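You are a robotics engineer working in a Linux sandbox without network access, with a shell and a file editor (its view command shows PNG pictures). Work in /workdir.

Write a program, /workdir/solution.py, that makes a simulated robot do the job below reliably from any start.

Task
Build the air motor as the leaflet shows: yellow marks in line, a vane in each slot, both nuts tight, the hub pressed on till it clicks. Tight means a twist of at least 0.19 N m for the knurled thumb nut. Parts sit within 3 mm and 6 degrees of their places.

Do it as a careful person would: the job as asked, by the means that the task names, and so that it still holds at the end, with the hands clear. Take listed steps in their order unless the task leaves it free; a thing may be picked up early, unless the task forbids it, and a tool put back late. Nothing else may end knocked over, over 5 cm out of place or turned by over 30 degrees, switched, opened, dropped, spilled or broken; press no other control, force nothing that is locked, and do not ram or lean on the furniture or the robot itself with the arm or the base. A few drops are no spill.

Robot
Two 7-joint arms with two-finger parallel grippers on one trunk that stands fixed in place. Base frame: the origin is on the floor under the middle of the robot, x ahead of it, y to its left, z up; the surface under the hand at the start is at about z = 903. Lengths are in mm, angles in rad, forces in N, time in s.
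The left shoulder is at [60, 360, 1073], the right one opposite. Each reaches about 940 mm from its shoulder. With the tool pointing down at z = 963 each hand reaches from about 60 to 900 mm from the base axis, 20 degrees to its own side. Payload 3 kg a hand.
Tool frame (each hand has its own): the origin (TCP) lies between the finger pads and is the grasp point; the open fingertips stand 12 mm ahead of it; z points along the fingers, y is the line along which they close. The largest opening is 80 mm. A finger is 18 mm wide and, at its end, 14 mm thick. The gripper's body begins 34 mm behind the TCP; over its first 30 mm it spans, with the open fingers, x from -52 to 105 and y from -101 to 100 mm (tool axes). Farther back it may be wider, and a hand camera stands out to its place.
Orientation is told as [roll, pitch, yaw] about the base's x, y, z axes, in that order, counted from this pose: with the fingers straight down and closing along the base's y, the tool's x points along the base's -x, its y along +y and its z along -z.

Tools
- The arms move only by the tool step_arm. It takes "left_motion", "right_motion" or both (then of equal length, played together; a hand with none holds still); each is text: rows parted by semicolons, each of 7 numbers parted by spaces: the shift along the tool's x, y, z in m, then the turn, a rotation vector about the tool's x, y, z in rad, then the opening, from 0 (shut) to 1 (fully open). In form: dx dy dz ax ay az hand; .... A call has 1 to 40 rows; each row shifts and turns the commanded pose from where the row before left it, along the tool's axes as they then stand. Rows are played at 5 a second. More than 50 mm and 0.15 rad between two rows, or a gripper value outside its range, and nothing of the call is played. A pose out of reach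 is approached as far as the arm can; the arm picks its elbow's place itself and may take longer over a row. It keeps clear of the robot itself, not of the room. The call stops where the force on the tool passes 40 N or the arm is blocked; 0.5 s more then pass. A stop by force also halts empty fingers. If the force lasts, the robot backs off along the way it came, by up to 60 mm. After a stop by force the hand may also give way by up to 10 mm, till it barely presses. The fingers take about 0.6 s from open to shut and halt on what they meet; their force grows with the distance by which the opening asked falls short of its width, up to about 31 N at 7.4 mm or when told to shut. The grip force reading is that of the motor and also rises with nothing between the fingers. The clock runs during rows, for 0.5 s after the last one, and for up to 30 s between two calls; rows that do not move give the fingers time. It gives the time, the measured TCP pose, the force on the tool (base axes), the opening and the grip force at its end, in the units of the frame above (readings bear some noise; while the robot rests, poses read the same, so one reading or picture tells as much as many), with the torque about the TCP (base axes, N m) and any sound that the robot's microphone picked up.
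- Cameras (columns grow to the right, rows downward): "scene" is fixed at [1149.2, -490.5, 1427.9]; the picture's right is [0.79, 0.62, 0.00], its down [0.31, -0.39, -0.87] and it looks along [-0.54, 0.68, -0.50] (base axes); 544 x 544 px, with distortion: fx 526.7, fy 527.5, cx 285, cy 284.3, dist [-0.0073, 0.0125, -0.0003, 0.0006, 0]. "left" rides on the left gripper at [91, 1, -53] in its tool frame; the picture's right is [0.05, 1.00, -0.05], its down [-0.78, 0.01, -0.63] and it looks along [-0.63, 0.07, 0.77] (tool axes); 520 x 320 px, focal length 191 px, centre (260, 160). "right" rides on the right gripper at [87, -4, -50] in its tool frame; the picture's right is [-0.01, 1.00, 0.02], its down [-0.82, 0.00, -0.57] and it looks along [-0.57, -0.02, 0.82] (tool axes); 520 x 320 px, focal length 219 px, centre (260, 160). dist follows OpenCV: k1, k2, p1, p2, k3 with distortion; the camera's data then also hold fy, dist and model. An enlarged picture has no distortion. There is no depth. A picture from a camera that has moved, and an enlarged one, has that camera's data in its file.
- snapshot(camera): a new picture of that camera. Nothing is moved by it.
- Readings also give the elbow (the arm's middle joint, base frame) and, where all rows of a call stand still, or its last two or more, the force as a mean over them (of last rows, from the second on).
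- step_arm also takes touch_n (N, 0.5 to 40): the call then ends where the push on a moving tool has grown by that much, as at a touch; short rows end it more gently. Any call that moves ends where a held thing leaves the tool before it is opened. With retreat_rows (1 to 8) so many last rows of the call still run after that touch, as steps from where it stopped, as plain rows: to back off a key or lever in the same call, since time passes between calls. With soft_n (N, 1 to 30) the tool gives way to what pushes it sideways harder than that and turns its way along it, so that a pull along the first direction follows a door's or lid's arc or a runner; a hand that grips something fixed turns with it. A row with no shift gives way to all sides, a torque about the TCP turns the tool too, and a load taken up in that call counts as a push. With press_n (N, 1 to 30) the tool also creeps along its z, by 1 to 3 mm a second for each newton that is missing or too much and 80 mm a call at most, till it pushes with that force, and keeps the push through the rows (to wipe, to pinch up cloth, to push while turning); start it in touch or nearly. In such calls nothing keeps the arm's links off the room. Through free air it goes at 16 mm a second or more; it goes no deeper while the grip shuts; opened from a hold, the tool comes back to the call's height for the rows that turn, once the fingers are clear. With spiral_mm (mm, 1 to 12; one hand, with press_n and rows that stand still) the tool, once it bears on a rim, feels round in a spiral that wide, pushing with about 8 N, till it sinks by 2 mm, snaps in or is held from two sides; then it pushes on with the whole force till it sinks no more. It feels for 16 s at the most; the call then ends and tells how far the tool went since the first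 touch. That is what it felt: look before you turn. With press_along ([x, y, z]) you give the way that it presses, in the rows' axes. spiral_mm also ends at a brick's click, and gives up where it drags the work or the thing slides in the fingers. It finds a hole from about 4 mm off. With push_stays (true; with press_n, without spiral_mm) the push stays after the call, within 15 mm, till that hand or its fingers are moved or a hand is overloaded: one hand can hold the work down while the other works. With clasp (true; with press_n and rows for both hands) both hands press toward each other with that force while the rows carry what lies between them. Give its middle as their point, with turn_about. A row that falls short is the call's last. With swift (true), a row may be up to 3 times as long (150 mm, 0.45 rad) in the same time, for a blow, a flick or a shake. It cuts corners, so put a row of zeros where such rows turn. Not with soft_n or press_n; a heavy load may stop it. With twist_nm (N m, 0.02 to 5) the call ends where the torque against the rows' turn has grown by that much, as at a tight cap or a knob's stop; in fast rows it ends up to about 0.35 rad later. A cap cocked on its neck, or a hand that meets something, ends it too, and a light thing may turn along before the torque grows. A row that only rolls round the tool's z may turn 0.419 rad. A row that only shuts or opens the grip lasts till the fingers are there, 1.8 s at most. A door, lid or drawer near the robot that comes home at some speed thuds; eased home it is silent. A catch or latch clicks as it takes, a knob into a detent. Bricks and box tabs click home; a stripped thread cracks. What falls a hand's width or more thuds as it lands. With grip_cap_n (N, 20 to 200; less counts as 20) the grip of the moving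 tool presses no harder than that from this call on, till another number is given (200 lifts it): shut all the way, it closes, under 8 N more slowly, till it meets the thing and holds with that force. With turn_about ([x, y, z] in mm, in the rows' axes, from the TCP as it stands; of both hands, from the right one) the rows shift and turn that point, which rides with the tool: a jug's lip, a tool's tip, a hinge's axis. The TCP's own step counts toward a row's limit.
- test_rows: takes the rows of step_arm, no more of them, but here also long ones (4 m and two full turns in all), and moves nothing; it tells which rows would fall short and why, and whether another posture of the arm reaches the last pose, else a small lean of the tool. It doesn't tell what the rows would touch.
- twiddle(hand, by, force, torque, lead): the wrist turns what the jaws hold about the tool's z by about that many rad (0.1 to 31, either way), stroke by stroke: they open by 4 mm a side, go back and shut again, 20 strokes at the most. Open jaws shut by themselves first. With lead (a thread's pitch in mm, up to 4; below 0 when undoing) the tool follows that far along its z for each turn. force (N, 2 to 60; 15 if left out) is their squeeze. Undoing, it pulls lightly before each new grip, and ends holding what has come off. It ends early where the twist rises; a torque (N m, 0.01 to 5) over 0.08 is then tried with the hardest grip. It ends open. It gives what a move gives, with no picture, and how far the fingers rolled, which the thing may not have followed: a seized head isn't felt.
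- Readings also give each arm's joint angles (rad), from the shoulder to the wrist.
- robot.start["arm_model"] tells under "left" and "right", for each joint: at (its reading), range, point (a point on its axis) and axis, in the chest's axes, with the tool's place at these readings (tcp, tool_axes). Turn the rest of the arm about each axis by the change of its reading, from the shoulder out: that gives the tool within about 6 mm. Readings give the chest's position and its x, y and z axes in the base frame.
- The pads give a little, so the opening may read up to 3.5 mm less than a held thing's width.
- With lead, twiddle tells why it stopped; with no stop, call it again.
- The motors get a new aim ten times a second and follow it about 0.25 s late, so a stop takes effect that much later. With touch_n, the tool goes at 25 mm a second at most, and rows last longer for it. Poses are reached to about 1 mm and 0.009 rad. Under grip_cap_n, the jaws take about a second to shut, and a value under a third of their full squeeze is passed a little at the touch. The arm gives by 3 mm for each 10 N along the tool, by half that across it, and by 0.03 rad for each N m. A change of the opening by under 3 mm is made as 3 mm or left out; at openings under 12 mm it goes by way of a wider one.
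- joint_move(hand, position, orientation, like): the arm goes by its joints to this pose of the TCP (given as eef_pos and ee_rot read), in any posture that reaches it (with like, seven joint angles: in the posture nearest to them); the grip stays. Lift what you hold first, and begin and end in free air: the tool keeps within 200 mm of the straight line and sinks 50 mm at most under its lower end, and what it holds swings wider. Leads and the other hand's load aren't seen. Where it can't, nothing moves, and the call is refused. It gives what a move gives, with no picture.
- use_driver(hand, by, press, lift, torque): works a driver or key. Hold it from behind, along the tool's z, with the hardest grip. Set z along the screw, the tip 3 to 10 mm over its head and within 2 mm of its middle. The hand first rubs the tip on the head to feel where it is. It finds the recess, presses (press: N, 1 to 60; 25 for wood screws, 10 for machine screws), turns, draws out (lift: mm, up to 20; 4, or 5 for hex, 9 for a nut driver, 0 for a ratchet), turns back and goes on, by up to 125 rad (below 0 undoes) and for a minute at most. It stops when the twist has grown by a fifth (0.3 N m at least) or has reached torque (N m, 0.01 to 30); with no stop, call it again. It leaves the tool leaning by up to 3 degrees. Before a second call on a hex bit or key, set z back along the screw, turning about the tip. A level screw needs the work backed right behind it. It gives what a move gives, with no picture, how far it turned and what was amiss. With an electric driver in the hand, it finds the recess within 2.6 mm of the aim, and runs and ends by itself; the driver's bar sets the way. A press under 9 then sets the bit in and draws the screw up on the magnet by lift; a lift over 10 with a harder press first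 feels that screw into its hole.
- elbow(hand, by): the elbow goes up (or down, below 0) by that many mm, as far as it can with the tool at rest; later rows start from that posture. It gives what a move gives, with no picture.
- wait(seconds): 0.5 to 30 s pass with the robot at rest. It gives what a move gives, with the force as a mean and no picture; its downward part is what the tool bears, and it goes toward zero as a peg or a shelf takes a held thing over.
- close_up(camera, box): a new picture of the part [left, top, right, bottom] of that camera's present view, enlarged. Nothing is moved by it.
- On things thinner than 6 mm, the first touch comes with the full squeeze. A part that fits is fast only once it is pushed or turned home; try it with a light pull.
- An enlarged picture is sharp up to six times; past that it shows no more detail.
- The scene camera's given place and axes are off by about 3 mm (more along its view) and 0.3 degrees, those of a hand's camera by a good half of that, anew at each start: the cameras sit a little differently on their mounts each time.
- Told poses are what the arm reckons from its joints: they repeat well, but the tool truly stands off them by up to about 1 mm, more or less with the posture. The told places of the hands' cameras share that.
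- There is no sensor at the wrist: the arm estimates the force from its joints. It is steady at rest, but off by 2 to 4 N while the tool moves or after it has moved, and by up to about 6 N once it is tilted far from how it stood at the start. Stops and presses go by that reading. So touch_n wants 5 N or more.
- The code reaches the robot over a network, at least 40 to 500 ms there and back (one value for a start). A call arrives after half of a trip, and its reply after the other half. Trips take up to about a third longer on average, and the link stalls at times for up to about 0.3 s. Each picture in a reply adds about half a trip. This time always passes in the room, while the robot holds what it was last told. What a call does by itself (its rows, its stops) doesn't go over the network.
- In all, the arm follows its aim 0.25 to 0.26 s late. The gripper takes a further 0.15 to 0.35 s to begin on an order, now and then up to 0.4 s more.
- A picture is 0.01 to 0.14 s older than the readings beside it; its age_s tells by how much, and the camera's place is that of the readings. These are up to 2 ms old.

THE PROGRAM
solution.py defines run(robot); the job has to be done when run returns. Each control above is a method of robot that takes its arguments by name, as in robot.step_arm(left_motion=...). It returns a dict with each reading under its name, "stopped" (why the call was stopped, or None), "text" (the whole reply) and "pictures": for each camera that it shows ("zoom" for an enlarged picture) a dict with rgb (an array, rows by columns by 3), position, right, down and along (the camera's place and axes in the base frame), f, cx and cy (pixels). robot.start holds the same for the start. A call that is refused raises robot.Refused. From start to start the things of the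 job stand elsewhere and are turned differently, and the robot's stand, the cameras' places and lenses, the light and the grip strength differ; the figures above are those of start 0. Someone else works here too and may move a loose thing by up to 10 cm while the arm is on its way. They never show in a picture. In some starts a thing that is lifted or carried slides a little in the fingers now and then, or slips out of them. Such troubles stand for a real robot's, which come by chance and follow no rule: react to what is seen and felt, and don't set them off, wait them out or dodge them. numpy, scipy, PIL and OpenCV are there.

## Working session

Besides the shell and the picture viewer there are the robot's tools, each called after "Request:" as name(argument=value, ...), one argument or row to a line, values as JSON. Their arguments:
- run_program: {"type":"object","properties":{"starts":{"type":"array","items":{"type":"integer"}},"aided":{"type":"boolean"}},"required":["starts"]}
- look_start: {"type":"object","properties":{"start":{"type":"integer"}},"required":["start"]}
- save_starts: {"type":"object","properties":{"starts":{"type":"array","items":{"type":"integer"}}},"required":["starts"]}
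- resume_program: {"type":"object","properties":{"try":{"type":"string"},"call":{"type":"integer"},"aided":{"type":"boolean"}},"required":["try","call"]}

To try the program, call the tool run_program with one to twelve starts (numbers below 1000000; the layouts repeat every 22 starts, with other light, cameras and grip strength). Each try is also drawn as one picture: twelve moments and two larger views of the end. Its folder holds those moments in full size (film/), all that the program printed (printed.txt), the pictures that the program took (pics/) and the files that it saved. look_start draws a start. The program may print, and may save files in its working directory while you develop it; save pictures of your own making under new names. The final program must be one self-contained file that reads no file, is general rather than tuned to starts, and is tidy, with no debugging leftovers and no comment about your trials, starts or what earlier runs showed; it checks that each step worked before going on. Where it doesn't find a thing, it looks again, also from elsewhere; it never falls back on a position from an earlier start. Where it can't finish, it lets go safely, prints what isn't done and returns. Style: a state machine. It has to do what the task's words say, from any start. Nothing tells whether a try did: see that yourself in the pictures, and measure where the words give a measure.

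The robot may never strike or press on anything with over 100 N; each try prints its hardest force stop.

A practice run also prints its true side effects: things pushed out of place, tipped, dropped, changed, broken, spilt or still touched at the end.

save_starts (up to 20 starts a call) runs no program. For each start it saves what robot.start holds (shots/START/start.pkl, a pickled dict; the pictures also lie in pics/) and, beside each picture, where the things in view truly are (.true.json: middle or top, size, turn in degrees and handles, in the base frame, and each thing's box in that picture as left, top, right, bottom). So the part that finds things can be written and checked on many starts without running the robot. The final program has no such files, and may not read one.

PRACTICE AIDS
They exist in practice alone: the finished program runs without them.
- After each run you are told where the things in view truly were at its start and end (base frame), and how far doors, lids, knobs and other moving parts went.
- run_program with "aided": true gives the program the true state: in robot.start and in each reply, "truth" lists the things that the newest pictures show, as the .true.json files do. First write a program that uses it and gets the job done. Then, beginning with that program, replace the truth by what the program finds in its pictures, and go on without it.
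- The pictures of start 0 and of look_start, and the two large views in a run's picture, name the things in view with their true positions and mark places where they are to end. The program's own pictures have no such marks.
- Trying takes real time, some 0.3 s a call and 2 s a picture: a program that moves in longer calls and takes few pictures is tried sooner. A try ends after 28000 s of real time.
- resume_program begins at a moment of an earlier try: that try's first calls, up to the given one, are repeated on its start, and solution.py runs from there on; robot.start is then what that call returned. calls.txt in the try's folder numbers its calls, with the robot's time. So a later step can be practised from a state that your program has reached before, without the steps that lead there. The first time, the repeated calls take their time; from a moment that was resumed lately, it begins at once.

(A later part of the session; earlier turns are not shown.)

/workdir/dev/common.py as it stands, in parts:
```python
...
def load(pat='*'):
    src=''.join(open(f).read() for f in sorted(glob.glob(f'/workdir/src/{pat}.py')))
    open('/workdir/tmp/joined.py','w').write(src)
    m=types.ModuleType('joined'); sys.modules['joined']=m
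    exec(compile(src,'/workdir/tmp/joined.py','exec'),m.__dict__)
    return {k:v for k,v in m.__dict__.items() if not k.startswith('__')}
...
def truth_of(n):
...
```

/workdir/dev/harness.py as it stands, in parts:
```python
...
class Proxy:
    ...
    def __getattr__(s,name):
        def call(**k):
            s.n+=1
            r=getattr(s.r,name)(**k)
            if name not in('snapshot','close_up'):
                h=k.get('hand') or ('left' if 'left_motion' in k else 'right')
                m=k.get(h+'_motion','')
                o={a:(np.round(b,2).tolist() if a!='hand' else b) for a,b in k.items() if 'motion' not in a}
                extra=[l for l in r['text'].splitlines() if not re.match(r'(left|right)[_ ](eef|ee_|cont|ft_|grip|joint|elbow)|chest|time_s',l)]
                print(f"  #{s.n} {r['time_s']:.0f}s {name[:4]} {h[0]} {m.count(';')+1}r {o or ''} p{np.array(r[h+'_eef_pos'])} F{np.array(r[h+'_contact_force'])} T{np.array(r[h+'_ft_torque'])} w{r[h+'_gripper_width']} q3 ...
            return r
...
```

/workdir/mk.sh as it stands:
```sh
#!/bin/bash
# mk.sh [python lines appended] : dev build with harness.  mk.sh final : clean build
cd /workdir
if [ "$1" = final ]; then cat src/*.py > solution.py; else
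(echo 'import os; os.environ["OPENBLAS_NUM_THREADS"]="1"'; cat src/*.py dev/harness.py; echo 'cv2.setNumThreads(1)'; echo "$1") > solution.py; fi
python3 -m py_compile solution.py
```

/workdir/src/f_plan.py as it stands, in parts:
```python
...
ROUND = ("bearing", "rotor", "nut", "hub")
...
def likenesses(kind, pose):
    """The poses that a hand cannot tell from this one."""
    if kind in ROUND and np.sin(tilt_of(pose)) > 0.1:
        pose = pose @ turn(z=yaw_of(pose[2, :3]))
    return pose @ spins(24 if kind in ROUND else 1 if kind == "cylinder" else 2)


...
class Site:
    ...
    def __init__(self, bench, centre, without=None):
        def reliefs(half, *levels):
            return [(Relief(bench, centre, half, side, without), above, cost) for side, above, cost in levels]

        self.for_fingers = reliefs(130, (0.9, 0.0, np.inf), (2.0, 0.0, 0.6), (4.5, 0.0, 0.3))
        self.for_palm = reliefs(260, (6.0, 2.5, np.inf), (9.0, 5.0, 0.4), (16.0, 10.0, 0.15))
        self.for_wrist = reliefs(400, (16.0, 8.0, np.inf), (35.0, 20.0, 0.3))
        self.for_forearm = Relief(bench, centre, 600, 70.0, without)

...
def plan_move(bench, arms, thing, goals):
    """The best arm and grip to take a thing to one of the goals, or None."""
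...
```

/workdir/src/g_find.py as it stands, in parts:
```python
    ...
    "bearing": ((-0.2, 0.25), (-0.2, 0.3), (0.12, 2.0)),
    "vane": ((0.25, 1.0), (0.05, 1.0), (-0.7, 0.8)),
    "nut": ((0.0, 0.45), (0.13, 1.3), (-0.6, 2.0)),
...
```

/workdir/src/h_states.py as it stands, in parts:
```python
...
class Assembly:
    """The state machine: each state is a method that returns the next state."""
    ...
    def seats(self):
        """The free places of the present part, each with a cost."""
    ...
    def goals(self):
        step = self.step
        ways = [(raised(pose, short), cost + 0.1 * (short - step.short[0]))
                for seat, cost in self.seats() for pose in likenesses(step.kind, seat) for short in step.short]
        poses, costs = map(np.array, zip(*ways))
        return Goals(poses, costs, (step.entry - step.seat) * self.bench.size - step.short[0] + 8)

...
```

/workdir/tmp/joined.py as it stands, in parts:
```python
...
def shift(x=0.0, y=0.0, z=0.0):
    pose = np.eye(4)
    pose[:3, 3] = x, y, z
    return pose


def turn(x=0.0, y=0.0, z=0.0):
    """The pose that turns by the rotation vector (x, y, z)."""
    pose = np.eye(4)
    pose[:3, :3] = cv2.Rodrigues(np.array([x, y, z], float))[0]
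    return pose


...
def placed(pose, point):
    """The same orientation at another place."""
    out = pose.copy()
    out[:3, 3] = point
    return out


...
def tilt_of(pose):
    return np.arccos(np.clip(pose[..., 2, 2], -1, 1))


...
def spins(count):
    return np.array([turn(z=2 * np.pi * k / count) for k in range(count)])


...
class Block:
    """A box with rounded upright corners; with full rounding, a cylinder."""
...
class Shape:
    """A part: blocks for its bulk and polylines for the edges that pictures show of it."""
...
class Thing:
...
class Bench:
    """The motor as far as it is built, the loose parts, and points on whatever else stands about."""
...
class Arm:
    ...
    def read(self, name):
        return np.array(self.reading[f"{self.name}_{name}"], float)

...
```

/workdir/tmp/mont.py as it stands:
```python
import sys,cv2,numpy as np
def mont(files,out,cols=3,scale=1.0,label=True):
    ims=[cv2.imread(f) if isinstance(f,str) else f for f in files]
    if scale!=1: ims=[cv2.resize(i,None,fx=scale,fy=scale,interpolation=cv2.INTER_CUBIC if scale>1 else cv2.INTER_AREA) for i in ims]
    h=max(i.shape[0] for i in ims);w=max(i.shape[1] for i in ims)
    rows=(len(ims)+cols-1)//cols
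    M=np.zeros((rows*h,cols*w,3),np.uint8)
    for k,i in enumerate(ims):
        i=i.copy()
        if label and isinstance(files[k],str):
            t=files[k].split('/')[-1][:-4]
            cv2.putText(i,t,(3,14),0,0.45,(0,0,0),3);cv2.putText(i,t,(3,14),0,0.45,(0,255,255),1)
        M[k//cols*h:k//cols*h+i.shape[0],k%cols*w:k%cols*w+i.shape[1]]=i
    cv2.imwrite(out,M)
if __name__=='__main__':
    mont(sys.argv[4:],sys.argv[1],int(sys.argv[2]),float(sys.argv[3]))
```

Request:
run_program(
  starts=[1],
  aided=true,
)

```text
start 1: the program ran to its end; ended at 83 s after 38 calls; force stops 0; side effects: none; picture: runs/010_start1/film.png
truly, at the start (base frame, mm): ball bearing middle [630.0, -93.0, 915.0], turned -101.0 degrees; ball bearing middle [643.0, -27.0, 915.0], turned -101.0 degrees; slotted rotor middle [804.0, -77.0, 942.0], turned 20.0 degrees; red motor cylinder middle [793.0, -8.0, 924.0], turned 24.0 degrees; rotor vane middle [594.0, -153.0, 923.0], turned 79.0 degrees; rotor vane middle [595.0, -181.0, 923.0], turned 72.0 degrees; rotor vane middle [602.0, -236.0, 923.0], turned 79.0 degrees; rotor vane middle [571.0, -293.0, 923.0], turned 92.0 degrees; motor end plate middle [697.0, -422.0, 918.0], turned -101.0 degrees; knurled thumb nut middle [588.0, -444.0, 912.0], turned -173.0 degrees; knurled thumb nut middle [544.0, -408.0, 912.0], turned -28.0 degrees; orange drive hub middle [743.0, -119.0, 915.0], turned -143.0 degrees; motor leaflet middle [777.0, 297.0, 1026.0], turned -101.0 degrees; vice jaw middle [465.0, -635.0, 962.0], slid to 0.0 (shut 0.0, open 80.0); vice screw bar middle [391.0, -621.0, 939.0], turned to 0.0 degrees (shut 0.0, open 200.0); pipe plug middle [882.0, 51.0, 899.0], turned -43.0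 degrees
truly, at the end (base frame, mm): ball bearing middle [630.0, -93.0, 915.0], turned -101.0 degrees; ball bearing middle [643.0, -27.0, 915.0], turned -101.0 degrees; slotted rotor middle [804.0, -77.0, 942.0], turned 20.0 degrees; red motor cylinder middle [793.0, -8.0, 924.0], turned 24.0 degrees; rotor vane middle [594.0, -153.0, 923.0], turned 79.0 degrees; rotor vane middle [595.0, -181.0, 923.0], turned 72.0 degrees; rotor vane middle [602.0, -236.0, 923.0], turned 79.0 degrees; rotor vane middle [571.0, -293.0, 923.0], turned 92.0 degrees; motor end plate middle [697.0, -422.0, 918.0], turned -101.0 degrees; knurled thumb nut middle [588.0, -444.0, 912.0], turned -173.0 degrees; knurled thumb nut middle [544.0, -408.0, 912.0], turned -28.0 degrees; orange drive hub middle [743.0, -119.0, 915.0], turned -143.0 degrees; motor kit board middle [681.0, -229.0, 904.0], turned -101.0 degrees; air motor base middle [709.0, -235.0, 952.0], turned -101.0 degrees; pipe plug middle [882.0, 51.0, 899.0], turned -43.0 degrees; open-ended two-port block middle [926.0, -185.0, 906.0], turned -97.0 degrees
truly, parts that move: vice jaw slides from 0 (shut) to 80 (open) mm: 0 at the start, 0 to 0 on the way, 0 at the end; vice screw bar turns from 0 (shut) to 200 (open) degrees: 0 at the start, 0 to 0 on the way, 0 at the end
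todo 12 calls 38 cpu 44 MB 227
```

```bash
cd /workdir; cut -c1-260 runs/010_start1/log.txt
```

```text
== rise (lower bearing) call 0 cpu 0
  #1 3s step l 12r  p[ 520.7  190.4 1288.6] F[ 0.1  0.7 -0.3] T[ 0.01  0.   -0.04] w80.1 q3=0.023  
  fit001 calibrate [] sup 0.78 d[-0.12  0.06 -0.15] r[ 0.17 -0.   -0.11] at[ 522.18  193.66 1286.05] tilt 179.9
  #3 6s step r 12r  p[ 519.9 -190.  1290.1] F[ 2.1 -0.9 -0.7] T[ 0.3   0.03 -0.15] w80.1 q3=0.229  
  fit002 calibrate [] sup 0.80 d[ 0.46 -0.2  -0.38] r[-0.01 -0.01 -0.  ] at[ 517.96 -188.6  1291.32] tilt 179.8
== find_base (lower bearing) call 4 cpu 1
  #7 14s step l 13r  p[ 400.2  450.7 1292. ] F[ 0.4 -1.2 -0.3] T[ 0.25  0.11 -0.01] w80.1 q3=-0.269  
  #8 18s step r 15r  p[ 712.6 -358.6 1071.9] F[1.3 0.9 0.2] T[-0.08 -0.1   0.15] w80.1 q3=0.061  
  #10 20s step r 7r  p[ 669.7 -226.7 1070.8] F[ 0.9 -0.4 -0.8] T[ 0.12 -0.1   0.18] w80.1 q3=0.161  
  #12 24s step r 12r  p[ 650.  -128.6 1071.2] F[ 1.8 -0.8 -0.5] T[0.17 0.08 0.21] w80.1 q3=0.337  
  fit003 find_base ['base'] sup 0.78 d[-0.85 -0.67  0.89] r[-0.    0.   -0.13] at[ 708.41 -235.79  952.76] tilt 0.0 size 0.9964
== survey (lower bearing) call 13 cpu 7
  #14 30s step r 17r  p[ 566.4 -500.7 1211.3] F[ 1.5  0.8 -0.7] T[ 0.19 -0.08  0.09] w80.1 q3=-0.021  
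  #18 32s step r 8r  p[ 638.2 -369.4 1210.8] F[ 0.6  0.5 -0.9] T[ 0.05 -0.08  0.15] w80.1 q3=0.087  
  #22 35s step r 8r  p[ 619.6 -222.3 1209.5] F[ 1.5  0.1 -1.1] T[-0.13  0.08  0.1 ] w80.1 q3=0.187  
  #26 38s step r 8r  p[ 675.7  -98.5 1211.3] F[ 0.5  0.3 -0.3] T[-0.11  0.06  0.21] w80.1 q3=0.227  
  #30 43s step r 19r  p[ 399.6 -450.3 1289.3] F[ 1.9 -0.1 -1.4] T[0.09 0.19 0.24] w80.1 q3=0.002  
  #31 47s step l 19r  p[ 646.6   74.5 1203.9] F[-1.3 -1.7  1.4] T[ 0.2  -0.09 -0.08] w80.1 q3=0.03  
  found cylinder 1.9s 0.78 [792.  -9. 922.] t0
  found plate 3.2s 0.88 [ 695. -423.  919.] t1
  found rotor 16.2s 0.58 [804. -79. 940.] t0
  found hub 1.3s 0.25 [ 743. -120.  913.] t91
  found bearing 2.2s 0.86 [629. -93. 915.] t7 | 0.81 [642. -28. 914.] t4
  found vane 1.7s 0.77 [852.  -8. 912.] t3 | 0.74 [ 570. -295.  924.] t1 | 0.55 [ 593. -183.  922.] t3 | 0.51 [ 593. -157.  920.] t1
  found nut 9.3s 0.71 [ 543. -410.  913.] t3 | 0.68 [ 587. -446.  913.] t8
== inspect (lower bearing) call 34 cpu 43
  #35 81s step l 14r  p[ 609.3 -167.  1005. ] F[ 1.8 -0.6  0.5] T[0.15 0.21 0.01] w80.1 q3=0.19  
  #37 83s step l 7r  p[ 663.4  -63.3 1005.4] F[ 1.  -1.7  0.8] T[0.19 0.11 0.02] w80.1 q3=0.169  
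  fit004 refine ['bearing'] sup 0.95 d[-0.49 -0.5   0.26] r[-6.26 -1.16  0.93] at[629.43 -92.73 915.25] tilt 0.8
== plan (lower bearing) call 38 cpu 44
  plan 0.3s None
lower bearing: no plan
```

```bash
cd /workdir && ./mk.sh "
RESUME=('010_start1','38_plan')
def experiment(job):
    b=job.bench; arm=job.use(job.arms[1]); res=[]
    sets=[(-40,np.pi+.45,[(x,0) for x in (21,24,27,30,33,40,60,80,92,104)]),
          (40,np.pi,[(-x,0) for x in (57,52,40,30)]+[(-40,y) for y in (-23,-20,-17,17,20,23)]+[(-x,26) for x in (21,24,27,30,33)]),
          (40,np.pi/2,[(0,-y) for y in (85,95,99,102,105)]),(-40,np.pi/2,[(0,y) for y in (85,95,99,102,105)])]
    for sx,yaw,pts in sets:
        top=b.at(sx,0,STUD_TOP)
        for k,(x,y) in enumerate(pts):
            R=top@turn(z=yaw+(np.pi if abs(y)<50 else 0))@DOWN
            at=lambda z:R@shift(-x,-y,-z)
            if k==0: travel(b,arm,at(0),arm.chain.postures([at(0)])[0][0])
            arm.go(at(-25)); arm.go(at(-30),pace=2)
            other=carry(inverse(arm.pose),b.at(-sx,0,STUD_TOP)[:3,3])
            ok=arm.move(at(-62),pace=1.2,touch_n=5)
            res.append((x,y,ok,carry(inverse(arm.pose),top[:3,3]),other[:2].round(),arm.read('contact_force')@arm.pose[:3,:3]))
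            arm.go(at(-25))
    for r in res: print('PROBE',*r)
"
```

```text
(no output)
```

Request:
resume_program(
  try="010_start1",
  call=38,
)

```text
start 1: the program ran to its end; ended at 330 s after 145 calls; force stops 0; side effects: none; picture: runs/011_start1/film.png
truly, at the start (base frame, mm): ball bearing middle [630.0, -93.0, 915.0], turned -101.0 degrees; ball bearing middle [643.0, -27.0, 915.0], turned -101.0 degrees; slotted rotor middle [804.0, -77.0, 942.0], turned 20.0 degrees; red motor cylinder middle [793.0, -8.0, 924.0], turned 24.0 degrees; rotor vane middle [594.0, -153.0, 923.0], turned 79.0 degrees; rotor vane middle [595.0, -181.0, 923.0], turned 72.0 degrees; rotor vane middle [602.0, -236.0, 923.0], turned 79.0 degrees; rotor vane middle [571.0, -293.0, 923.0], turned 92.0 degrees; motor end plate middle [697.0, -422.0, 918.0], turned -101.0 degrees; knurled thumb nut middle [588.0, -444.0, 912.0], turned -173.0 degrees; knurled thumb nut middle [544.0, -408.0, 912.0], turned -28.0 degrees; orange drive hub middle [743.0, -119.0, 915.0], turned -143.0 degrees; motor leaflet middle [777.0, 297.0, 1026.0], turned -101.0 degrees; vice jaw middle [465.0, -635.0, 962.0], slid to 0.0 (shut 0.0, open 80.0); vice screw bar middle [391.0, -621.0, 939.0], turned to 0.0 degrees (shut 0.0, open 200.0); pipe plug middle [882.0, 51.0, 899.0], turned -43.0 degrees
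truly, at the end (base frame, mm): ball bearing middle [630.0, -93.0, 915.0], turned -101.0 degrees; ball bearing middle [643.0, -27.0, 915.0], turned -101.0 degrees; slotted rotor middle [804.0, -77.0, 942.0], turned 20.0 degrees; red motor cylinder middle [793.0, -8.0, 924.0], turned 24.0 degrees; rotor vane middle [594.0, -153.0, 923.0], turned 79.0 degrees; rotor vane middle [595.0, -180.0, 923.0], turned 72.0 degrees; rotor vane middle [602.0, -236.0, 923.0], turned 79.0 degrees; rotor vane middle [571.0, -293.0, 923.0], turned 92.0 degrees; motor end plate middle [697.0, -422.0, 918.0], turned -101.0 degrees; knurled thumb nut middle [588.0, -444.0, 912.0], turned -173.0 degrees; knurled thumb nut middle [544.0, -408.0, 912.0], turned -28.0 degrees; orange drive hub middle [745.0, -121.0, 915.0], turned -55.0 degrees; air motor base middle [709.0, -235.0, 952.0], turned -101.0 degrees; motor kit board middle [681.0, -229.0, 904.0], turned -101.0 degrees; short air tube middle [904.0, -258.0, 899.0], turned 73.0 degrees; marker pen middle [852.0, -449.0, 903.0], turned -51.0 degrees
truly, parts that move: vice jaw slides from 0 (shut) to 80 (open) mm: 0 at the start, 0 to 0 on the way, 0 at the end; vice screw bar turns from 0 (shut) to 200 (open) degrees: 0 at the start, 0 to 0 on the way, 0 at the end
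todo 12 calls 183 cpu 1 MB 92
```

```bash
cd /workdir; ls runs; grep PROBE runs/011*/log.txt; grep -m2 -i "touch_n.*stop\|touch.*touch" runs/011*/log.txt
```

```text
003_start11
005_start0
006_start0
007_start11
008_start13
008_start14
008_start16
008_start5
009_start11
010_start1
011_start1
PROBE 21 0 False [ 20.95  -0.39 -52.28] [-47. -33.] [ 0.18  0.87 -0.7 ]
PROBE 24 0 False [ 24.18   0.4  -51.89] [-45. -33.] [ 0.23  1.51 -1.39]
PROBE 27 0 False [ 27.35   0.25 -51.84] [-41. -33.] [-0.23  1.7  -0.5 ]
PROBE 30 0 False [ 30.15  -0.19 -51.7 ] [-38. -33.] [ 1.05 -0.45 -0.2 ]
PROBE 33 0 False [ 33.24   0.48 -52.09] [-35. -32.] [ 0.63  2.34 -0.4 ]
PROBE 40 0 False [ 39.75  -0.37 -52.08] [-29. -33.] [ 0.4   1.24 -0.5 ]
PROBE 60 0 False [ 60.28  -0.55 -35.12] [ -8. -33.] [-0.18  1.09  1.  ]
PROBE 80 0 False [ 80.12  -0.29 -35.16] [ 11. -33.] [ 1.59  1.03 -0.61]
PROBE 92 0 False [ 91.77  -0.58 -50.68] [ 23. -33.] [ 0.56  2.21 -0.7 ]
PROBE 104 0 False [104.09  -0.13 -53.2 ] [ 35. -33.] [-0.17  0.27  0.3 ]
PROBE -57 0 False [-56.91   0.09 -37.65] [19.  0.] [-0.43  0.39  0.2 ]
PROBE -52 0 False [-53.01   0.28 -45.25] [23.  0.] [ 2.    1.34 -0.02]
PROBE -40 0 False [-39.81   0.49 -45.44] [37.  1.] [0.86 0.23 0.7 ]
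PROBE -30 0 False [-29.28  -0.5  -45.38] [47. -1.] [0.01 1.53 0.8 ]
PROBE -40 -23 False [-40.36 -23.88 -52.13] [ 36. -23.] [-0.39  0.08 -0.5 ]
PROBE -40 -20 False [-40.37 -19.59 -52.26] [ 36. -20.] [1.41 1.96 0.7 ]
PROBE -40 -17 False [-39.89 -17.05 -45.52] [ 36. -17.] [0.2  0.98 0.1 ]
PROBE -40 17 False [-40.13  17.04 -45.49] [37. 17.] [ 0.92  0.53 -0.8 ]
PROBE -40 20 False [-40.21  20.1  -52.18] [36. 20.] [0.08 0.9  0.41]
PROBE -40 23 False [-40.2   23.26 -52.16] [36. 23.] [-0.45  0.81 -0.39]
PROBE -21 26 False [-21.33  25.35 -52.18] [54. 26.] [ 1.43  0.54 -0.4 ]
PROBE -24 26 False [-23.95  25.38 -52.24] [52. 25.] [ 1.7   1.29 -0.99]
PROBE -27 26 False [-28.14  25.57 -51.96] [49. 26.] [-0.18  0.14  0.  ]
PROBE -30 26 False [-30.45  26.48 -52.05] [45. 27.] [ 0.48  1.44 -0.29]
PROBE -33 26 False [-32.96  25.8  -52.08] [43. 25.] [1.69 0.27 0.2 ]
PROBE 0 -85 False [  0.06 -85.24 -34.72] [-0. -9.] [-1.49  1.73 -1.4 ]
PROBE 0 -95 False [  0.26 -94.45 -34.82] [  0. -18.] [ 0.27 -0.16  0.6 ]
PROBE 0 -99 False [ -0.04 -98.47 -34.72] [  0. -23.] [-1.06  2.35 -0.5 ]
PROBE 0 -102 False [   0.14 -102.25  -34.62] [  0. -26.] [-1.61  0.63  0.4 ]
PROBE 0 -105 False [  -0.   -104.93  -34.62] [  0. -29.] [-1.49  1.22  0.4 ]
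PROBE 0 85 False [  0.93  84.4  -34.62] [0. 8.] [-0.76  0.77  0.  ]
PROBE 0 95 False [  1.11  95.29 -34.82] [ 1. 19.] [-0.65 -0.17 -0.7 ]
PROBE 0 99 False [  1.13  98.93 -35.12] [ 0. 23.] [-1.06 -0.19  0.2 ]
PROBE 0 102 False [ -0.38 102.51 -34.51] [-0. 26.] [-1.97  1.39  0.82]
PROBE 0 105 False [ -0.69 104.78 -34.93] [-1. 29.] [-1.14 -0.09 -1.6 ]
  #43 104s step r 26r {'touch_n': 5} p[ 721.3 -218.6  947.3] F[0.8 0.4 0.7] T[ 0.01 -0.1   0.1 ] w80.1 q3=0.279 stopped in row 21 (right hand): the force on the tool changed by as much as was asked; the commanded pose now lies on the row's line, as far along as the tool got stopped in row 21 (right hand): the force on the tool changed by as much as was asked; the commanded pose now lies on the row's line, as far along as the tool got
  #47 111s step r 27r {'touch_n': 5} p[ 721.7 -222.1  947.8] F[1.4 0.6 1.4] T[-0.07 -0.07  0.18] w80.1 q3=0.265 stopped in row 22 (right hand): the force on the tool changed by as much as was asked; the commanded pose now lies on the row's line, as far along as the tool got stopped in row 22 (right hand): the force on the tool changed by as much as was asked; the commanded pose now lies on the row's line, as far along as the tool got
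```

```bash
cd /workdir && python3 - <<'E'
p='src/b_parts.py'; s=open(p).read()
a=s.index('PALM = '); b=s.index('WRIST = ')
s=s[:a]+'''PALM = Shape([Block(18.5, 101, -58, -34, 4), Block(26, 103, -75, -58, 8), Block(31, 104, -106, -75, 10),
              Block(17, 16.5, -80, -45, at=(-36, 0)), Block(14, 14, -90, -50, at=(96, 0)),
              Block(48, 14, -104, -64, at=(70, 0))], step=7.0)
'''+s[b:]
open(p,'w').write(s)
p='src/f_plan.py'; s=open(p).read()
s=s.replace('(6.0, 2.5, np.inf), (9.0, 5.0, 0.4)','(4.0, 2.0, np.inf), (8.0, 5.0, 0.4)')
s=s.replace('spins(24 if kind in ROUND else','spins(36 if kind in ROUND else')
open(p,'w').write(s)
p='dev/harness.py'; s=open(p).read()
s=s.replace(""",r['stopped'] or '',' / '.join(extra)[:400])""",""",re.sub(r'the force on the tool changed by as much.*?tool got','touch',' / '.join(extra))[:500])""")
open(p,'w').write(s)
E
cat > dev/plantest.py <<'E'
from common import *
G=load('*'); globals().update(G)
rng=np.random.default_rng(int(os.environ.get('SEED',0)))
class R: pass
for n in (map(int,sys.argv[1:]) if sys.argv[1:] else range(22)):
    T=truth_of(n); r=R(); r.start=pickle.load(open(f'/workdir/shots/{n}/start.pkl','rb'))
    job=Assembly(r); b=job.bench=Bench(shift(*T['base'])@turn(z=T['yaw']),T['s'])
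    for t in T['things']:
        S=b.shapes[t['kind']]; yaw=np.radians(t['yaw']) if t['tilt']<20 else rng.uniform(0,6.28)
        A=turn(z=yaw)@turn(y=np.radians(t['tilt']))
        b.loose.append(Thing(t['kind'],S,placed(A,np.array(t['centre'])-A[:3,:3]@S.middle)))
    out=[];t0=time.time()
    while job.todo:
        st=job.step; th=next(t for t in b.loose if t.kind==st.kind); job.thing=th
        g=job.goals(); p=plan_move(b,job.arms,th,g)
        out.append(f"{st.kind[:3]}:"+(f"{p.arm.name[0]}{p.cost:.1f}/{180-np.degrees(tilt_of(p.pick.pose)):.0f}" if p else 'NONE'))
        th.pose=min(job.seats(),key=lambda s:s[1])[0]; b.loose.remove(th)
        if st.kind!='vane': b.built.append(th)
        job.todo.pop(0)
    print(n,' '.join(out),f'{time.time()-t0:.0f}s',flush=True)
E
cd dev; python3 plantest.py 0 1 2 3 4 5 6 7 8 9 10 > ../tmp/p1.txt & cd /workdir/dev; python3 plantest.py 11 12 13 14 15 16 17 18 19 20 21 > ../tmp/p2.txt; wait; cat ../tmp/p1.txt ../tmp/p2.txt
```

```text
0 bea:r0.6/0 rot:NONE cyl:l0.3/0 van:r0.4/0 van:l0.9/4 van:l2.3/18 van:l1.7/8 pla:r0.2/7 bea:l0.1/0 nut:r0.1/0 nut:r0.4/0 hub:l3.7/37 16s
1 bea:r0.7/0 rot:r0.3/8 cyl:r0.6/8 van:r0.6/0 van:r0.6/0 van:r1.6/12 van:r0.6/0 pla:r0.1/0 bea:r0.1/0 nut:r0.1/0 nut:r0.1/0 hub:NONE 10s
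2 bea:r0.6/0 rot:NONE cyl:l0.3/0 van:r0.5/0 van:r0.7/0 van:r2.4/16 van:r0.5/0 pla:r0.1/0 bea:r0.1/0 nut:r0.1/0 nut:r0.4/0 hub:r3.6/45 10s
3 bea:l0.7/0 rot:l0.1/0 cyl:l0.3/0 van:l0.5/0 van:l1.3/8 van:l2.0/16 van:l0.5/0 pla:NONE bea:l0.1/0 nut:l0.1/0 nut:l0.7/15 hub:NONE 15s
4 bea:r1.0/0 rot:r0.3/8 cyl:r3.8/34 van:r2.2/11 van:r1.4/8 van:r1.4/8 van:r1.1/8 pla:r0.4/1 bea:NONE nut:r0.1/0 nut:l5.2/44 hub:r3.4/45 17s
5 bea:r0.7/0 rot:r0.1/0 cyl:NONE van:r0.4/0 van:r0.6/0 van:r3.5/22 van:r2.0/16 pla:r0.2/6 bea:r0.1/0 nut:r0.1/0 nut:r3.0/14 hub:NONE 17s
6 bea:r0.8/0 rot:r0.2/0 cyl:r0.3/0 van:r0.4/0 van:r0.5/0 van:r2.0/16 van:r0.5/0 pla:r0.1/0 bea:r0.3/0 nut:NONE nut:r0.7/0 hub:NONE 15s
7 bea:r0.7/0 rot:r0.1/0 cyl:r1.4/15 van:r0.6/0 van:r0.6/0 van:r0.6/0 van:r0.6/0 pla:r0.2/0 bea:r0.1/0 nut:r0.1/0 nut:NONE hub:r3.6/45 15s
8 bea:r0.9/0 rot:r0.1/0 cyl:r0.8/0 van:r0.4/0 van:r0.8/0 van:r1.2/8 van:r0.7/4 pla:r0.1/0 bea:r0.3/0 nut:NONE nut:r0.9/15 hub:r5.5/31 19s
9 bea:l0.8/0 rot:l0.1/0 cyl:l0.5/0 van:l0.8/0 van:l2.3/18 van:l2.1/17 van:l0.8/0 pla:l0.9/8 bea:l0.3/0 nut:l1.6/16 nut:l0.1/0 hub:NONE 15s
10 bea:r0.9/0 rot:r0.1/0 cyl:l0.9/8 van:r0.6/0 van:r0.6/0 van:r0.6/0 van:r0.6/0 pla:r0.1/0 bea:r0.3/0 nut:r0.1/0 nut:r0.1/0 hub:r4.8/30 15s
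11 bea:l0.8/0 rot:l0.1/0 cyl:l0.2/0 van:l0.4/0 van:l2.3/18 van:l0.8/0 van:l0.7/0 pla:r0.3/8 bea:l0.3/0 nut:l5.4/38 nut:r0.1/0 hub:r3.6/45 18s
12 bea:r0.9/0 rot:r0.3/8 cyl:r1.6/8 van:r1.1/0 van:r2.2/16 van:r0.7/4 van:r0.7/4 pla:r0.1/0 bea:r0.3/0 nut:r0.1/0 nut:r1.5/25 hub:NONE 16s
13 bea:NONE rot:l0.3/8 cyl:l0.9/8 van:l2.3/15 van:l2.2/16 van:l3.5/22 van:l2.2/15 pla:NONE bea:NONE nut:l0.3/8 nut:r0.6/15 hub:NONE 21s
14 bea:l0.6/0 rot:l0.1/0 cyl:l0.3/0 van:l0.5/0 van:l2.0/16 van:l0.5/0 van:l0.5/0 pla:r0.2/0 bea:l0.1/0 nut:NONE nut:r2.6/17 hub:r3.4/45 18s
15 bea:r0.7/0 rot:r0.3/0 cyl:r1.6/8 van:r0.6/0 van:r2.4/16 van:r0.6/0 van:r0.6/0 pla:r0.2/0 bea:r0.1/0 nut:r0.1/0 nut:r0.1/0 hub:NONE 13s
16 bea:r0.8/0 rot:NONE cyl:r0.9/8 van:r0.4/0 van:r0.8/0 van:r0.5/0 van:r0.4/0 pla:r0.2/7 bea:r0.3/0 nut:r0.5/8 nut:r0.4/0 hub:NONE 14s
17 bea:r0.8/0 rot:r0.3/8 cyl:r2.2/16 van:r0.4/0 van:r1.2/8 van:r0.9/4 van:r1.1/4 pla:r0.1/0 bea:r0.3/0 nut:r0.1/0 nut:r2.8/4 hub:r3.5/45 13s
18 bea:r0.9/0 rot:r0.1/0 cyl:r1.2/8 van:r0.6/0 van:r0.6/0 van:r1.6/12 van:r0.6/0 pla:r0.2/7 bea:r0.3/0 nut:r1.2/9 nut:r0.1/0 hub:r3.6/46 15s
19 bea:l0.8/0 rot:l0.1/0 cyl:l0.3/0 van:l2.5/11 van:l1.6/8 van:l0.7/4 van:l0.4/0 pla:l0.7/8 bea:l0.3/0 nut:l0.1/0 nut:r0.6/8 hub:NONE 13s
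20 bea:l0.9/0 rot:l0.1/0 cyl:l0.3/0 van:l2.0/16 van:l0.6/0 van:l2.4/14 van:l0.6/0 pla:r0.9/8 bea:l0.3/0 nut:r0.3/8 nut:r0.3/8 hub:r3.6/45 12s
21 bea:l0.8/0 rot:l0.3/0 cyl:l0.3/0 van:l0.4/0 van:l0.6/0 van:l0.9/4 van:l2.0/16 pla:r0.5/7 bea:l0.3/0 nut:r2.2/11 nut:r0.1/0 hub:NONE 15s
```

```bash
cd /workdir && python3 - <<'E'
p='src/g_find.py'; s=open(p).read()
s=s.replace('''    "vane": ((0.25, 1.0), (0.05, 1.0), (-0.7, 0.8)),''','''    "vane": ((0.3, 1.0), (0.05, 1.0), (-0.7, 0.8)),''')
open(p,'w').write(s)
E
./mk.sh
```

```text
(no output)
```

Request:
run_program(
  starts=[1,10,18],
  aided=true,
)

```text
start 1: the program ran to its end; ended at 172 s after 94 calls; force stops 1, the hardest at 73 N; side effects: none; picture: runs/012_start1/film.png
truly, at the start (base frame, mm): ball bearing middle [630.0, -93.0, 915.0], turned -101.0 degrees; ball bearing middle [643.0, -27.0, 915.0], turned -101.0 degrees; slotted rotor middle [804.0, -77.0, 942.0], turned 20.0 degrees; red motor cylinder middle [793.0, -8.0, 924.0], turned 24.0 degrees; rotor vane middle [594.0, -153.0, 923.0], turned 79.0 degrees; rotor vane middle [595.0, -181.0, 923.0], turned 72.0 degrees; rotor vane middle [602.0, -236.0, 923.0], turned 79.0 degrees; rotor vane middle [571.0, -293.0, 923.0], turned 92.0 degrees; motor end plate middle [697.0, -422.0, 918.0], turned -101.0 degrees; knurled thumb nut middle [588.0, -444.0, 912.0], turned -173.0 degrees; knurled thumb nut middle [544.0, -408.0, 912.0], turned -28.0 degrees; orange drive hub middle [743.0, -119.0, 915.0], turned -143.0 degrees; motor leaflet middle [777.0, 297.0, 1026.0], turned -101.0 degrees; vice jaw middle [465.0, -635.0, 962.0], slid to 0.0 (shut 0.0, open 80.0); vice screw bar middle [391.0, -621.0, 939.0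], turned to 0.0 degrees (shut 0.0, open 200.0); pipe plug middle [882.0, 51.0, 899.0], turned -43.0 degrees
truly, at the end (base frame, mm): ball bearing middle [710.0, -235.0, 931.0], turned -102.0 degrees; ball bearing middle [643.0, -27.0, 915.0], turned -101.0 degrees; slotted rotor middle [710.0, -235.0, 966.0], turned -1.0 degrees; red motor cylinder middle [793.0, -8.0, 924.0], turned 24.0 degrees; rotor vane middle [594.0, -153.0, 923.0], turned 79.0 degrees; rotor vane middle [595.0, -181.0, 923.0], turned 72.0 degrees; rotor vane middle [602.0, -236.0, 923.0], turned 79.0 degrees; rotor vane middle [571.0, -293.0, 923.0], turned 92.0 degrees; motor end plate middle [697.0, -422.0, 918.0], turned -101.0 degrees; knurled thumb nut middle [588.0, -444.0, 912.0], turned -173.0 degrees; knurled thumb nut middle [544.0, -408.0, 912.0], turned -28.0 degrees; orange drive hub middle [745.0, -121.0, 915.0], turned -55.0 degrees; pipe plug middle [882.0, 51.0, 899.0], turned -43.0 degrees; air motor base middle [709.0, -235.0, 952.0], turned -101.0 degrees; motor kit board middle [681.0, -229.0, 904.0], turned -101.0 degrees; pipe plug middle [959.0, -67.0, 899.0], turned 7.0 degrees
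truly, parts that move: vice jaw slides from 0 (shut) to 80 (open) mm: 0 at the start, 0 to 0 on the way, 0 at the end; vice screw bar turns from 0 (shut) to 200 (open) degrees: 0 at the start, 0 to 0 on the way, 0 at the end
todo 10 calls 94 cpu 53 MB 228

start 10: the program ran to its end; ended at 127 s after 62 calls; force stops 1, the hardest at 40 N; side effects: the hand isn't clear of wv bearing0; picture: runs/012_start10/film.png
truly, at the start (base frame, mm): ball bearing middle [608.0, 8.0, 914.0], turned -89.0 degrees; ball bearing middle [606.0, 76.0, 914.0], turned -168.0 degrees; slotted rotor middle [611.0, 143.0, 941.0], turned 73.0 degrees; red motor cylinder middle [733.0, 110.0, 922.0], turned -86.0 degrees; rotor vane middle [585.0, -55.0, 922.0], turned 83.0 degrees; rotor vane middle [600.0, -76.0, 922.0], turned -92.0 degrees; rotor vane middle [585.0, -145.0, 922.0], turned 81.0 degrees; rotor vane middle [599.0, -195.0, 922.0], turned 88.0 degrees; motor end plate middle [745.0, -301.0, 917.0], turned -61.0 degrees; knurled thumb nut middle [651.0, -258.0, 911.0], turned -156.0 degrees; knurled thumb nut middle [719.0, -364.0, 911.0], turned -13.0 degrees; orange drive hub middle [843.0, -265.0, 902.0], turned -118.0 degrees; motor leaflet middle [643.0, 421.0, 1024.0], turned -90.0 degrees; pipe plug middle [841.0, 110.0, 897.0], turned -21.0 degrees; pipe plug middle [851.0, 159.0, 897.0], turned -64.0 degrees; vice jaw middle [564.0, -558.0, 960.0], slid to 0.0 (shut 0.0, open 80.0)
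truly, at the end (base frame, mm): ball bearing middle [717.0, -114.0, 930.0], turned -86.0 degrees; ball bearing middle [606.0, 76.0, 914.0], turned -168.0 degrees; slotted rotor middle [611.0, 143.0, 941.0], turned 73.0 degrees; red motor cylinder middle [733.0, 110.0, 922.0], turned -86.0 degrees; rotor vane middle [585.0, -55.0, 922.0], turned 83.0 degrees; rotor vane middle [600.0, -76.0, 922.0], turned -92.0 degrees; rotor vane middle [585.0, -145.0, 922.0], turned 81.0 degrees; rotor vane middle [599.0, -195.0, 922.0], turned 88.0 degrees; motor end plate middle [745.0, -301.0, 917.0], turned -61.0 degrees; knurled thumb nut middle [652.0, -258.0, 911.0], turned -156.0 degrees; knurled thumb nut middle [719.0, -364.0, 911.0], turned -13.0 degrees; orange drive hub middle [843.0, -265.0, 902.0], turned -118.0 degrees; air motor base middle [717.0, -114.0, 951.0], turned -89.0 degrees; motor kit board middle [688.0, -115.0, 903.0], turned -89.0 degrees; short air tube middle [912.0, -95.0, 897.0], turned 85.0 degrees; long air tube middle [953.0, -130.0, 897.0], turned 90.0 degrees
truly, parts that move: vice jaw slides from 0 (shut) to 80 (open) mm: 0 at the start, 0 to 0 on the way, 0 at the end; vice screw bar turns from 0 (shut) to 200 (open) degrees: 0 at the start, 0 to 0 on the way, 0 at the end
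todo 12 calls 62 cpu 46 MB 229

start 18: the program ran to its end; ended at 278 s after 151 calls; force stops 1, the hardest at 40 N; side effects: none; picture: runs/012_start18/film.png
truly, at the start (base frame, mm): ball bearing middle [627.0, -61.0, 922.0], turned -94.0 degrees; ball bearing middle [631.0, 8.0, 922.0], turned -94.0 degrees; slotted rotor middle [644.0, 70.0, 950.0], turned -94.0 degrees; red motor cylinder middle [806.0, -13.0, 931.0], turned -56.0 degrees; rotor vane middle [618.0, -100.0, 931.0], turned 74.0 degrees; rotor vane middle [606.0, -190.0, 931.0], turned 85.0 degrees; rotor vane middle [623.0, -230.0, 931.0], turned 91.0 degrees; rotor vane middle [619.0, -279.0, 931.0], turned 97.0 degrees; motor end plate middle [750.0, -373.0, 924.0], turned -89.0 degrees; knurled thumb nut middle [818.0, -348.0, 910.0], turned -43.0 degrees; knurled thumb nut middle [579.0, -231.0, 919.0], turned 90.0 degrees; orange drive hub middle [587.0, -123.0, 922.0], turned 62.0 degrees; vice jaw middle [535.0, -625.0, 969.0], slid to 0.0 (shut 0.0, open 80.0); vice screw bar middle [460.0, -620.0, 946.0], turned to 0.0 degrees (shut 0.0, open 200.0); motor leaflet middle [721.0, 364.0, 1032.0], turned -93.0 degrees
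truly, at the end (base frame, mm): ball bearing middle [627.0, -61.0, 922.0], turned -94.0 degrees; ball bearing middle [728.0, -197.0, 939.0], turned -90.0 degrees; slotted rotor middle [727.0, -196.0, 975.0], turned -109.0 degrees; red motor cylinder middle [727.0, -197.0, 963.0], turned -94.0 degrees; rotor vane middle [618.0, -100.0, 931.0], turned 74.0 degrees; rotor vane middle [741.0, -201.0, 962.0], turned -19.0 degrees; rotor vane middle [623.0, -230.0, 931.0], turned 91.0 degrees; rotor vane middle [619.0, -279.0, 931.0], turned 97.0 degrees; motor end plate middle [750.0, -373.0, 924.0], turned -90.0 degrees; knurled thumb nut middle [818.0, -348.0, 910.0], turned -43.0 degrees; knurled thumb nut middle [579.0, -231.0, 919.0], turned 90.0 degrees; orange drive hub middle [589.0, -122.0, 922.0], turned 24.0 degrees; motor leaflet middle [739.0, 357.0, 1032.0], turned -92.0 degrees; pipe plug middle [855.0, 102.0, 905.0], turned -88.0 degrees; thread locker cap middle [980.0, 122.0, 1001.0], turned -119.0 degrees; pipe plug middle [904.0, 131.0, 905.0], turned -69.0 degrees
truly, parts that move: vice jaw slides from 0 (shut) to 80 (open) mm: 0 at the start, 0 to 0 on the way, 0 at the end; vice screw bar turns from 0 (shut) to 200 (open) degrees: 0 at the start, 0 to 0 on the way, 0 at the end
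todo 8 calls 151 cpu 56 MB 273
```

```bash
cd /workdir; for d in runs/012*; do echo $d; grep -v "^  #\|^  fit\|^==\|  plan" $d/log.txt | cut -c1-200; done
```

```text
runs/012_start1
  found cylinder 1.7s 0.81 [792. -10. 923.] t0
  found plate 2.8s 0.88 [ 696. -423.  918.] t1
  found rotor 18.2s 0.66 [803. -79. 942.] t0
  found hub 1.4s 0.14 [ 746. -118.  919.] t86
  found bearing 2.5s 0.85 [629. -94. 915.] t7 | 0.84 [642. -28. 914.] t4
  found vane 2.0s 0.86 [862.   7. 896.] t89 | 0.78 [830.  29. 913.] t0 | 0.72 [ 570. -295.  924.] t1 | 0.55 [ 593. -156.  921.] t4
  found nut 11.4s 0.70 [ 586. -446.  913.] t7 | 0.67 [ 543. -409.  913.] t4
left 0.14167703069972504
pressed -0.4838717634183922
CHECK lower bearing 0.0 [-1. -1. -2.] 0.0
left 0.21211962631230108
CHECK rotor 0.8279137641738032 [ 1.52  0.04 -0.07] 0.21795506649893856
cylinder: the right arm fell short
runs/012_start10
  found cylinder 1.5s 0.80 [733. 109. 922.] t0
  found plate 2.6s 0.79 [ 747. -301.  918.] t1
  found rotor 15.5s 0.50 [611. 142. 940.] t0
  found hub 1.6s 0.35 [ 850. -268.  903.] t90
  found bearing 2.2s 0.86 [609.   8. 913.] t2 | 0.85 [607.  75. 914.] t3
  found vane 2.2s 0.66 [717. 158. 926.] t3 | 0.61 [ 586. -146.  922.] t0 | 0.58 [586. -56. 921.] t1 | 0.56 [601. -77. 922.] t2
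  found nut 13.3s 0.75 [ 653. -258.  911.] t4 | 0.67 [ 721. -365.  911.] t6
left 0.43991866214560105
pressed 0.11131111051292919
lower bearing: the right arm was stopped: stopped in row 2 (right hand): the force on the tool passed its limit at 40 N (the readings are from after the stop); the commanded pose is now the measured o
runs/012_start18
  found cylinder 1.1s 0.50 [805. -13. 932.] t1
  found plate 2.6s 0.85 [ 750. -373.  924.] t6
  found rotor 12.4s 0.64 [644.  69. 952.] t0
  found hub 2.6s 0.48 [ 587. -123.  923.] t95
  found bearing 2.3s 0.85 [631.   7. 922.] t4 | 0.80 [627. -61. 924.] t2
  found vane 3.1s 0.68 [ 605. -189.  930.] t1 | 0.55 [829. 134. 919.] t1 | 0.55 [ 623. -230.  929.] t1 | 0.54 [ 619. -279.  930.] t1
  found nut 10.5s 0.56 [ 578. -232.  919.] t3 | 0.50 [ 622. -123.  921.] t97
left 0.8195323459067367
pressed 0.6415299288851202
CHECK lower bearing 0.0 [-1. -1. -2.] 0.0
left 0.9400742397114072
CHECK rotor 0.721697495158185 [0.43 0.21 1.1 ] 0.03981489201431617
left 2.421237281147455
left 2.421237281147455
CHECK cylinder 0.8824097641034246 [-0.69  0.16  0.32] 0.5586606288412275
left 29.63006636225589
left -0.3699336377439977
CHECK vane 1 0.0 [-1. -1. -2.] 0.0
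vane 2: the left arm was stopped: stopped in row 22 (left hand): the force on the tool passed its limit at 40 N (the readings are from after the stop); the commanded pose is now the measured one
```

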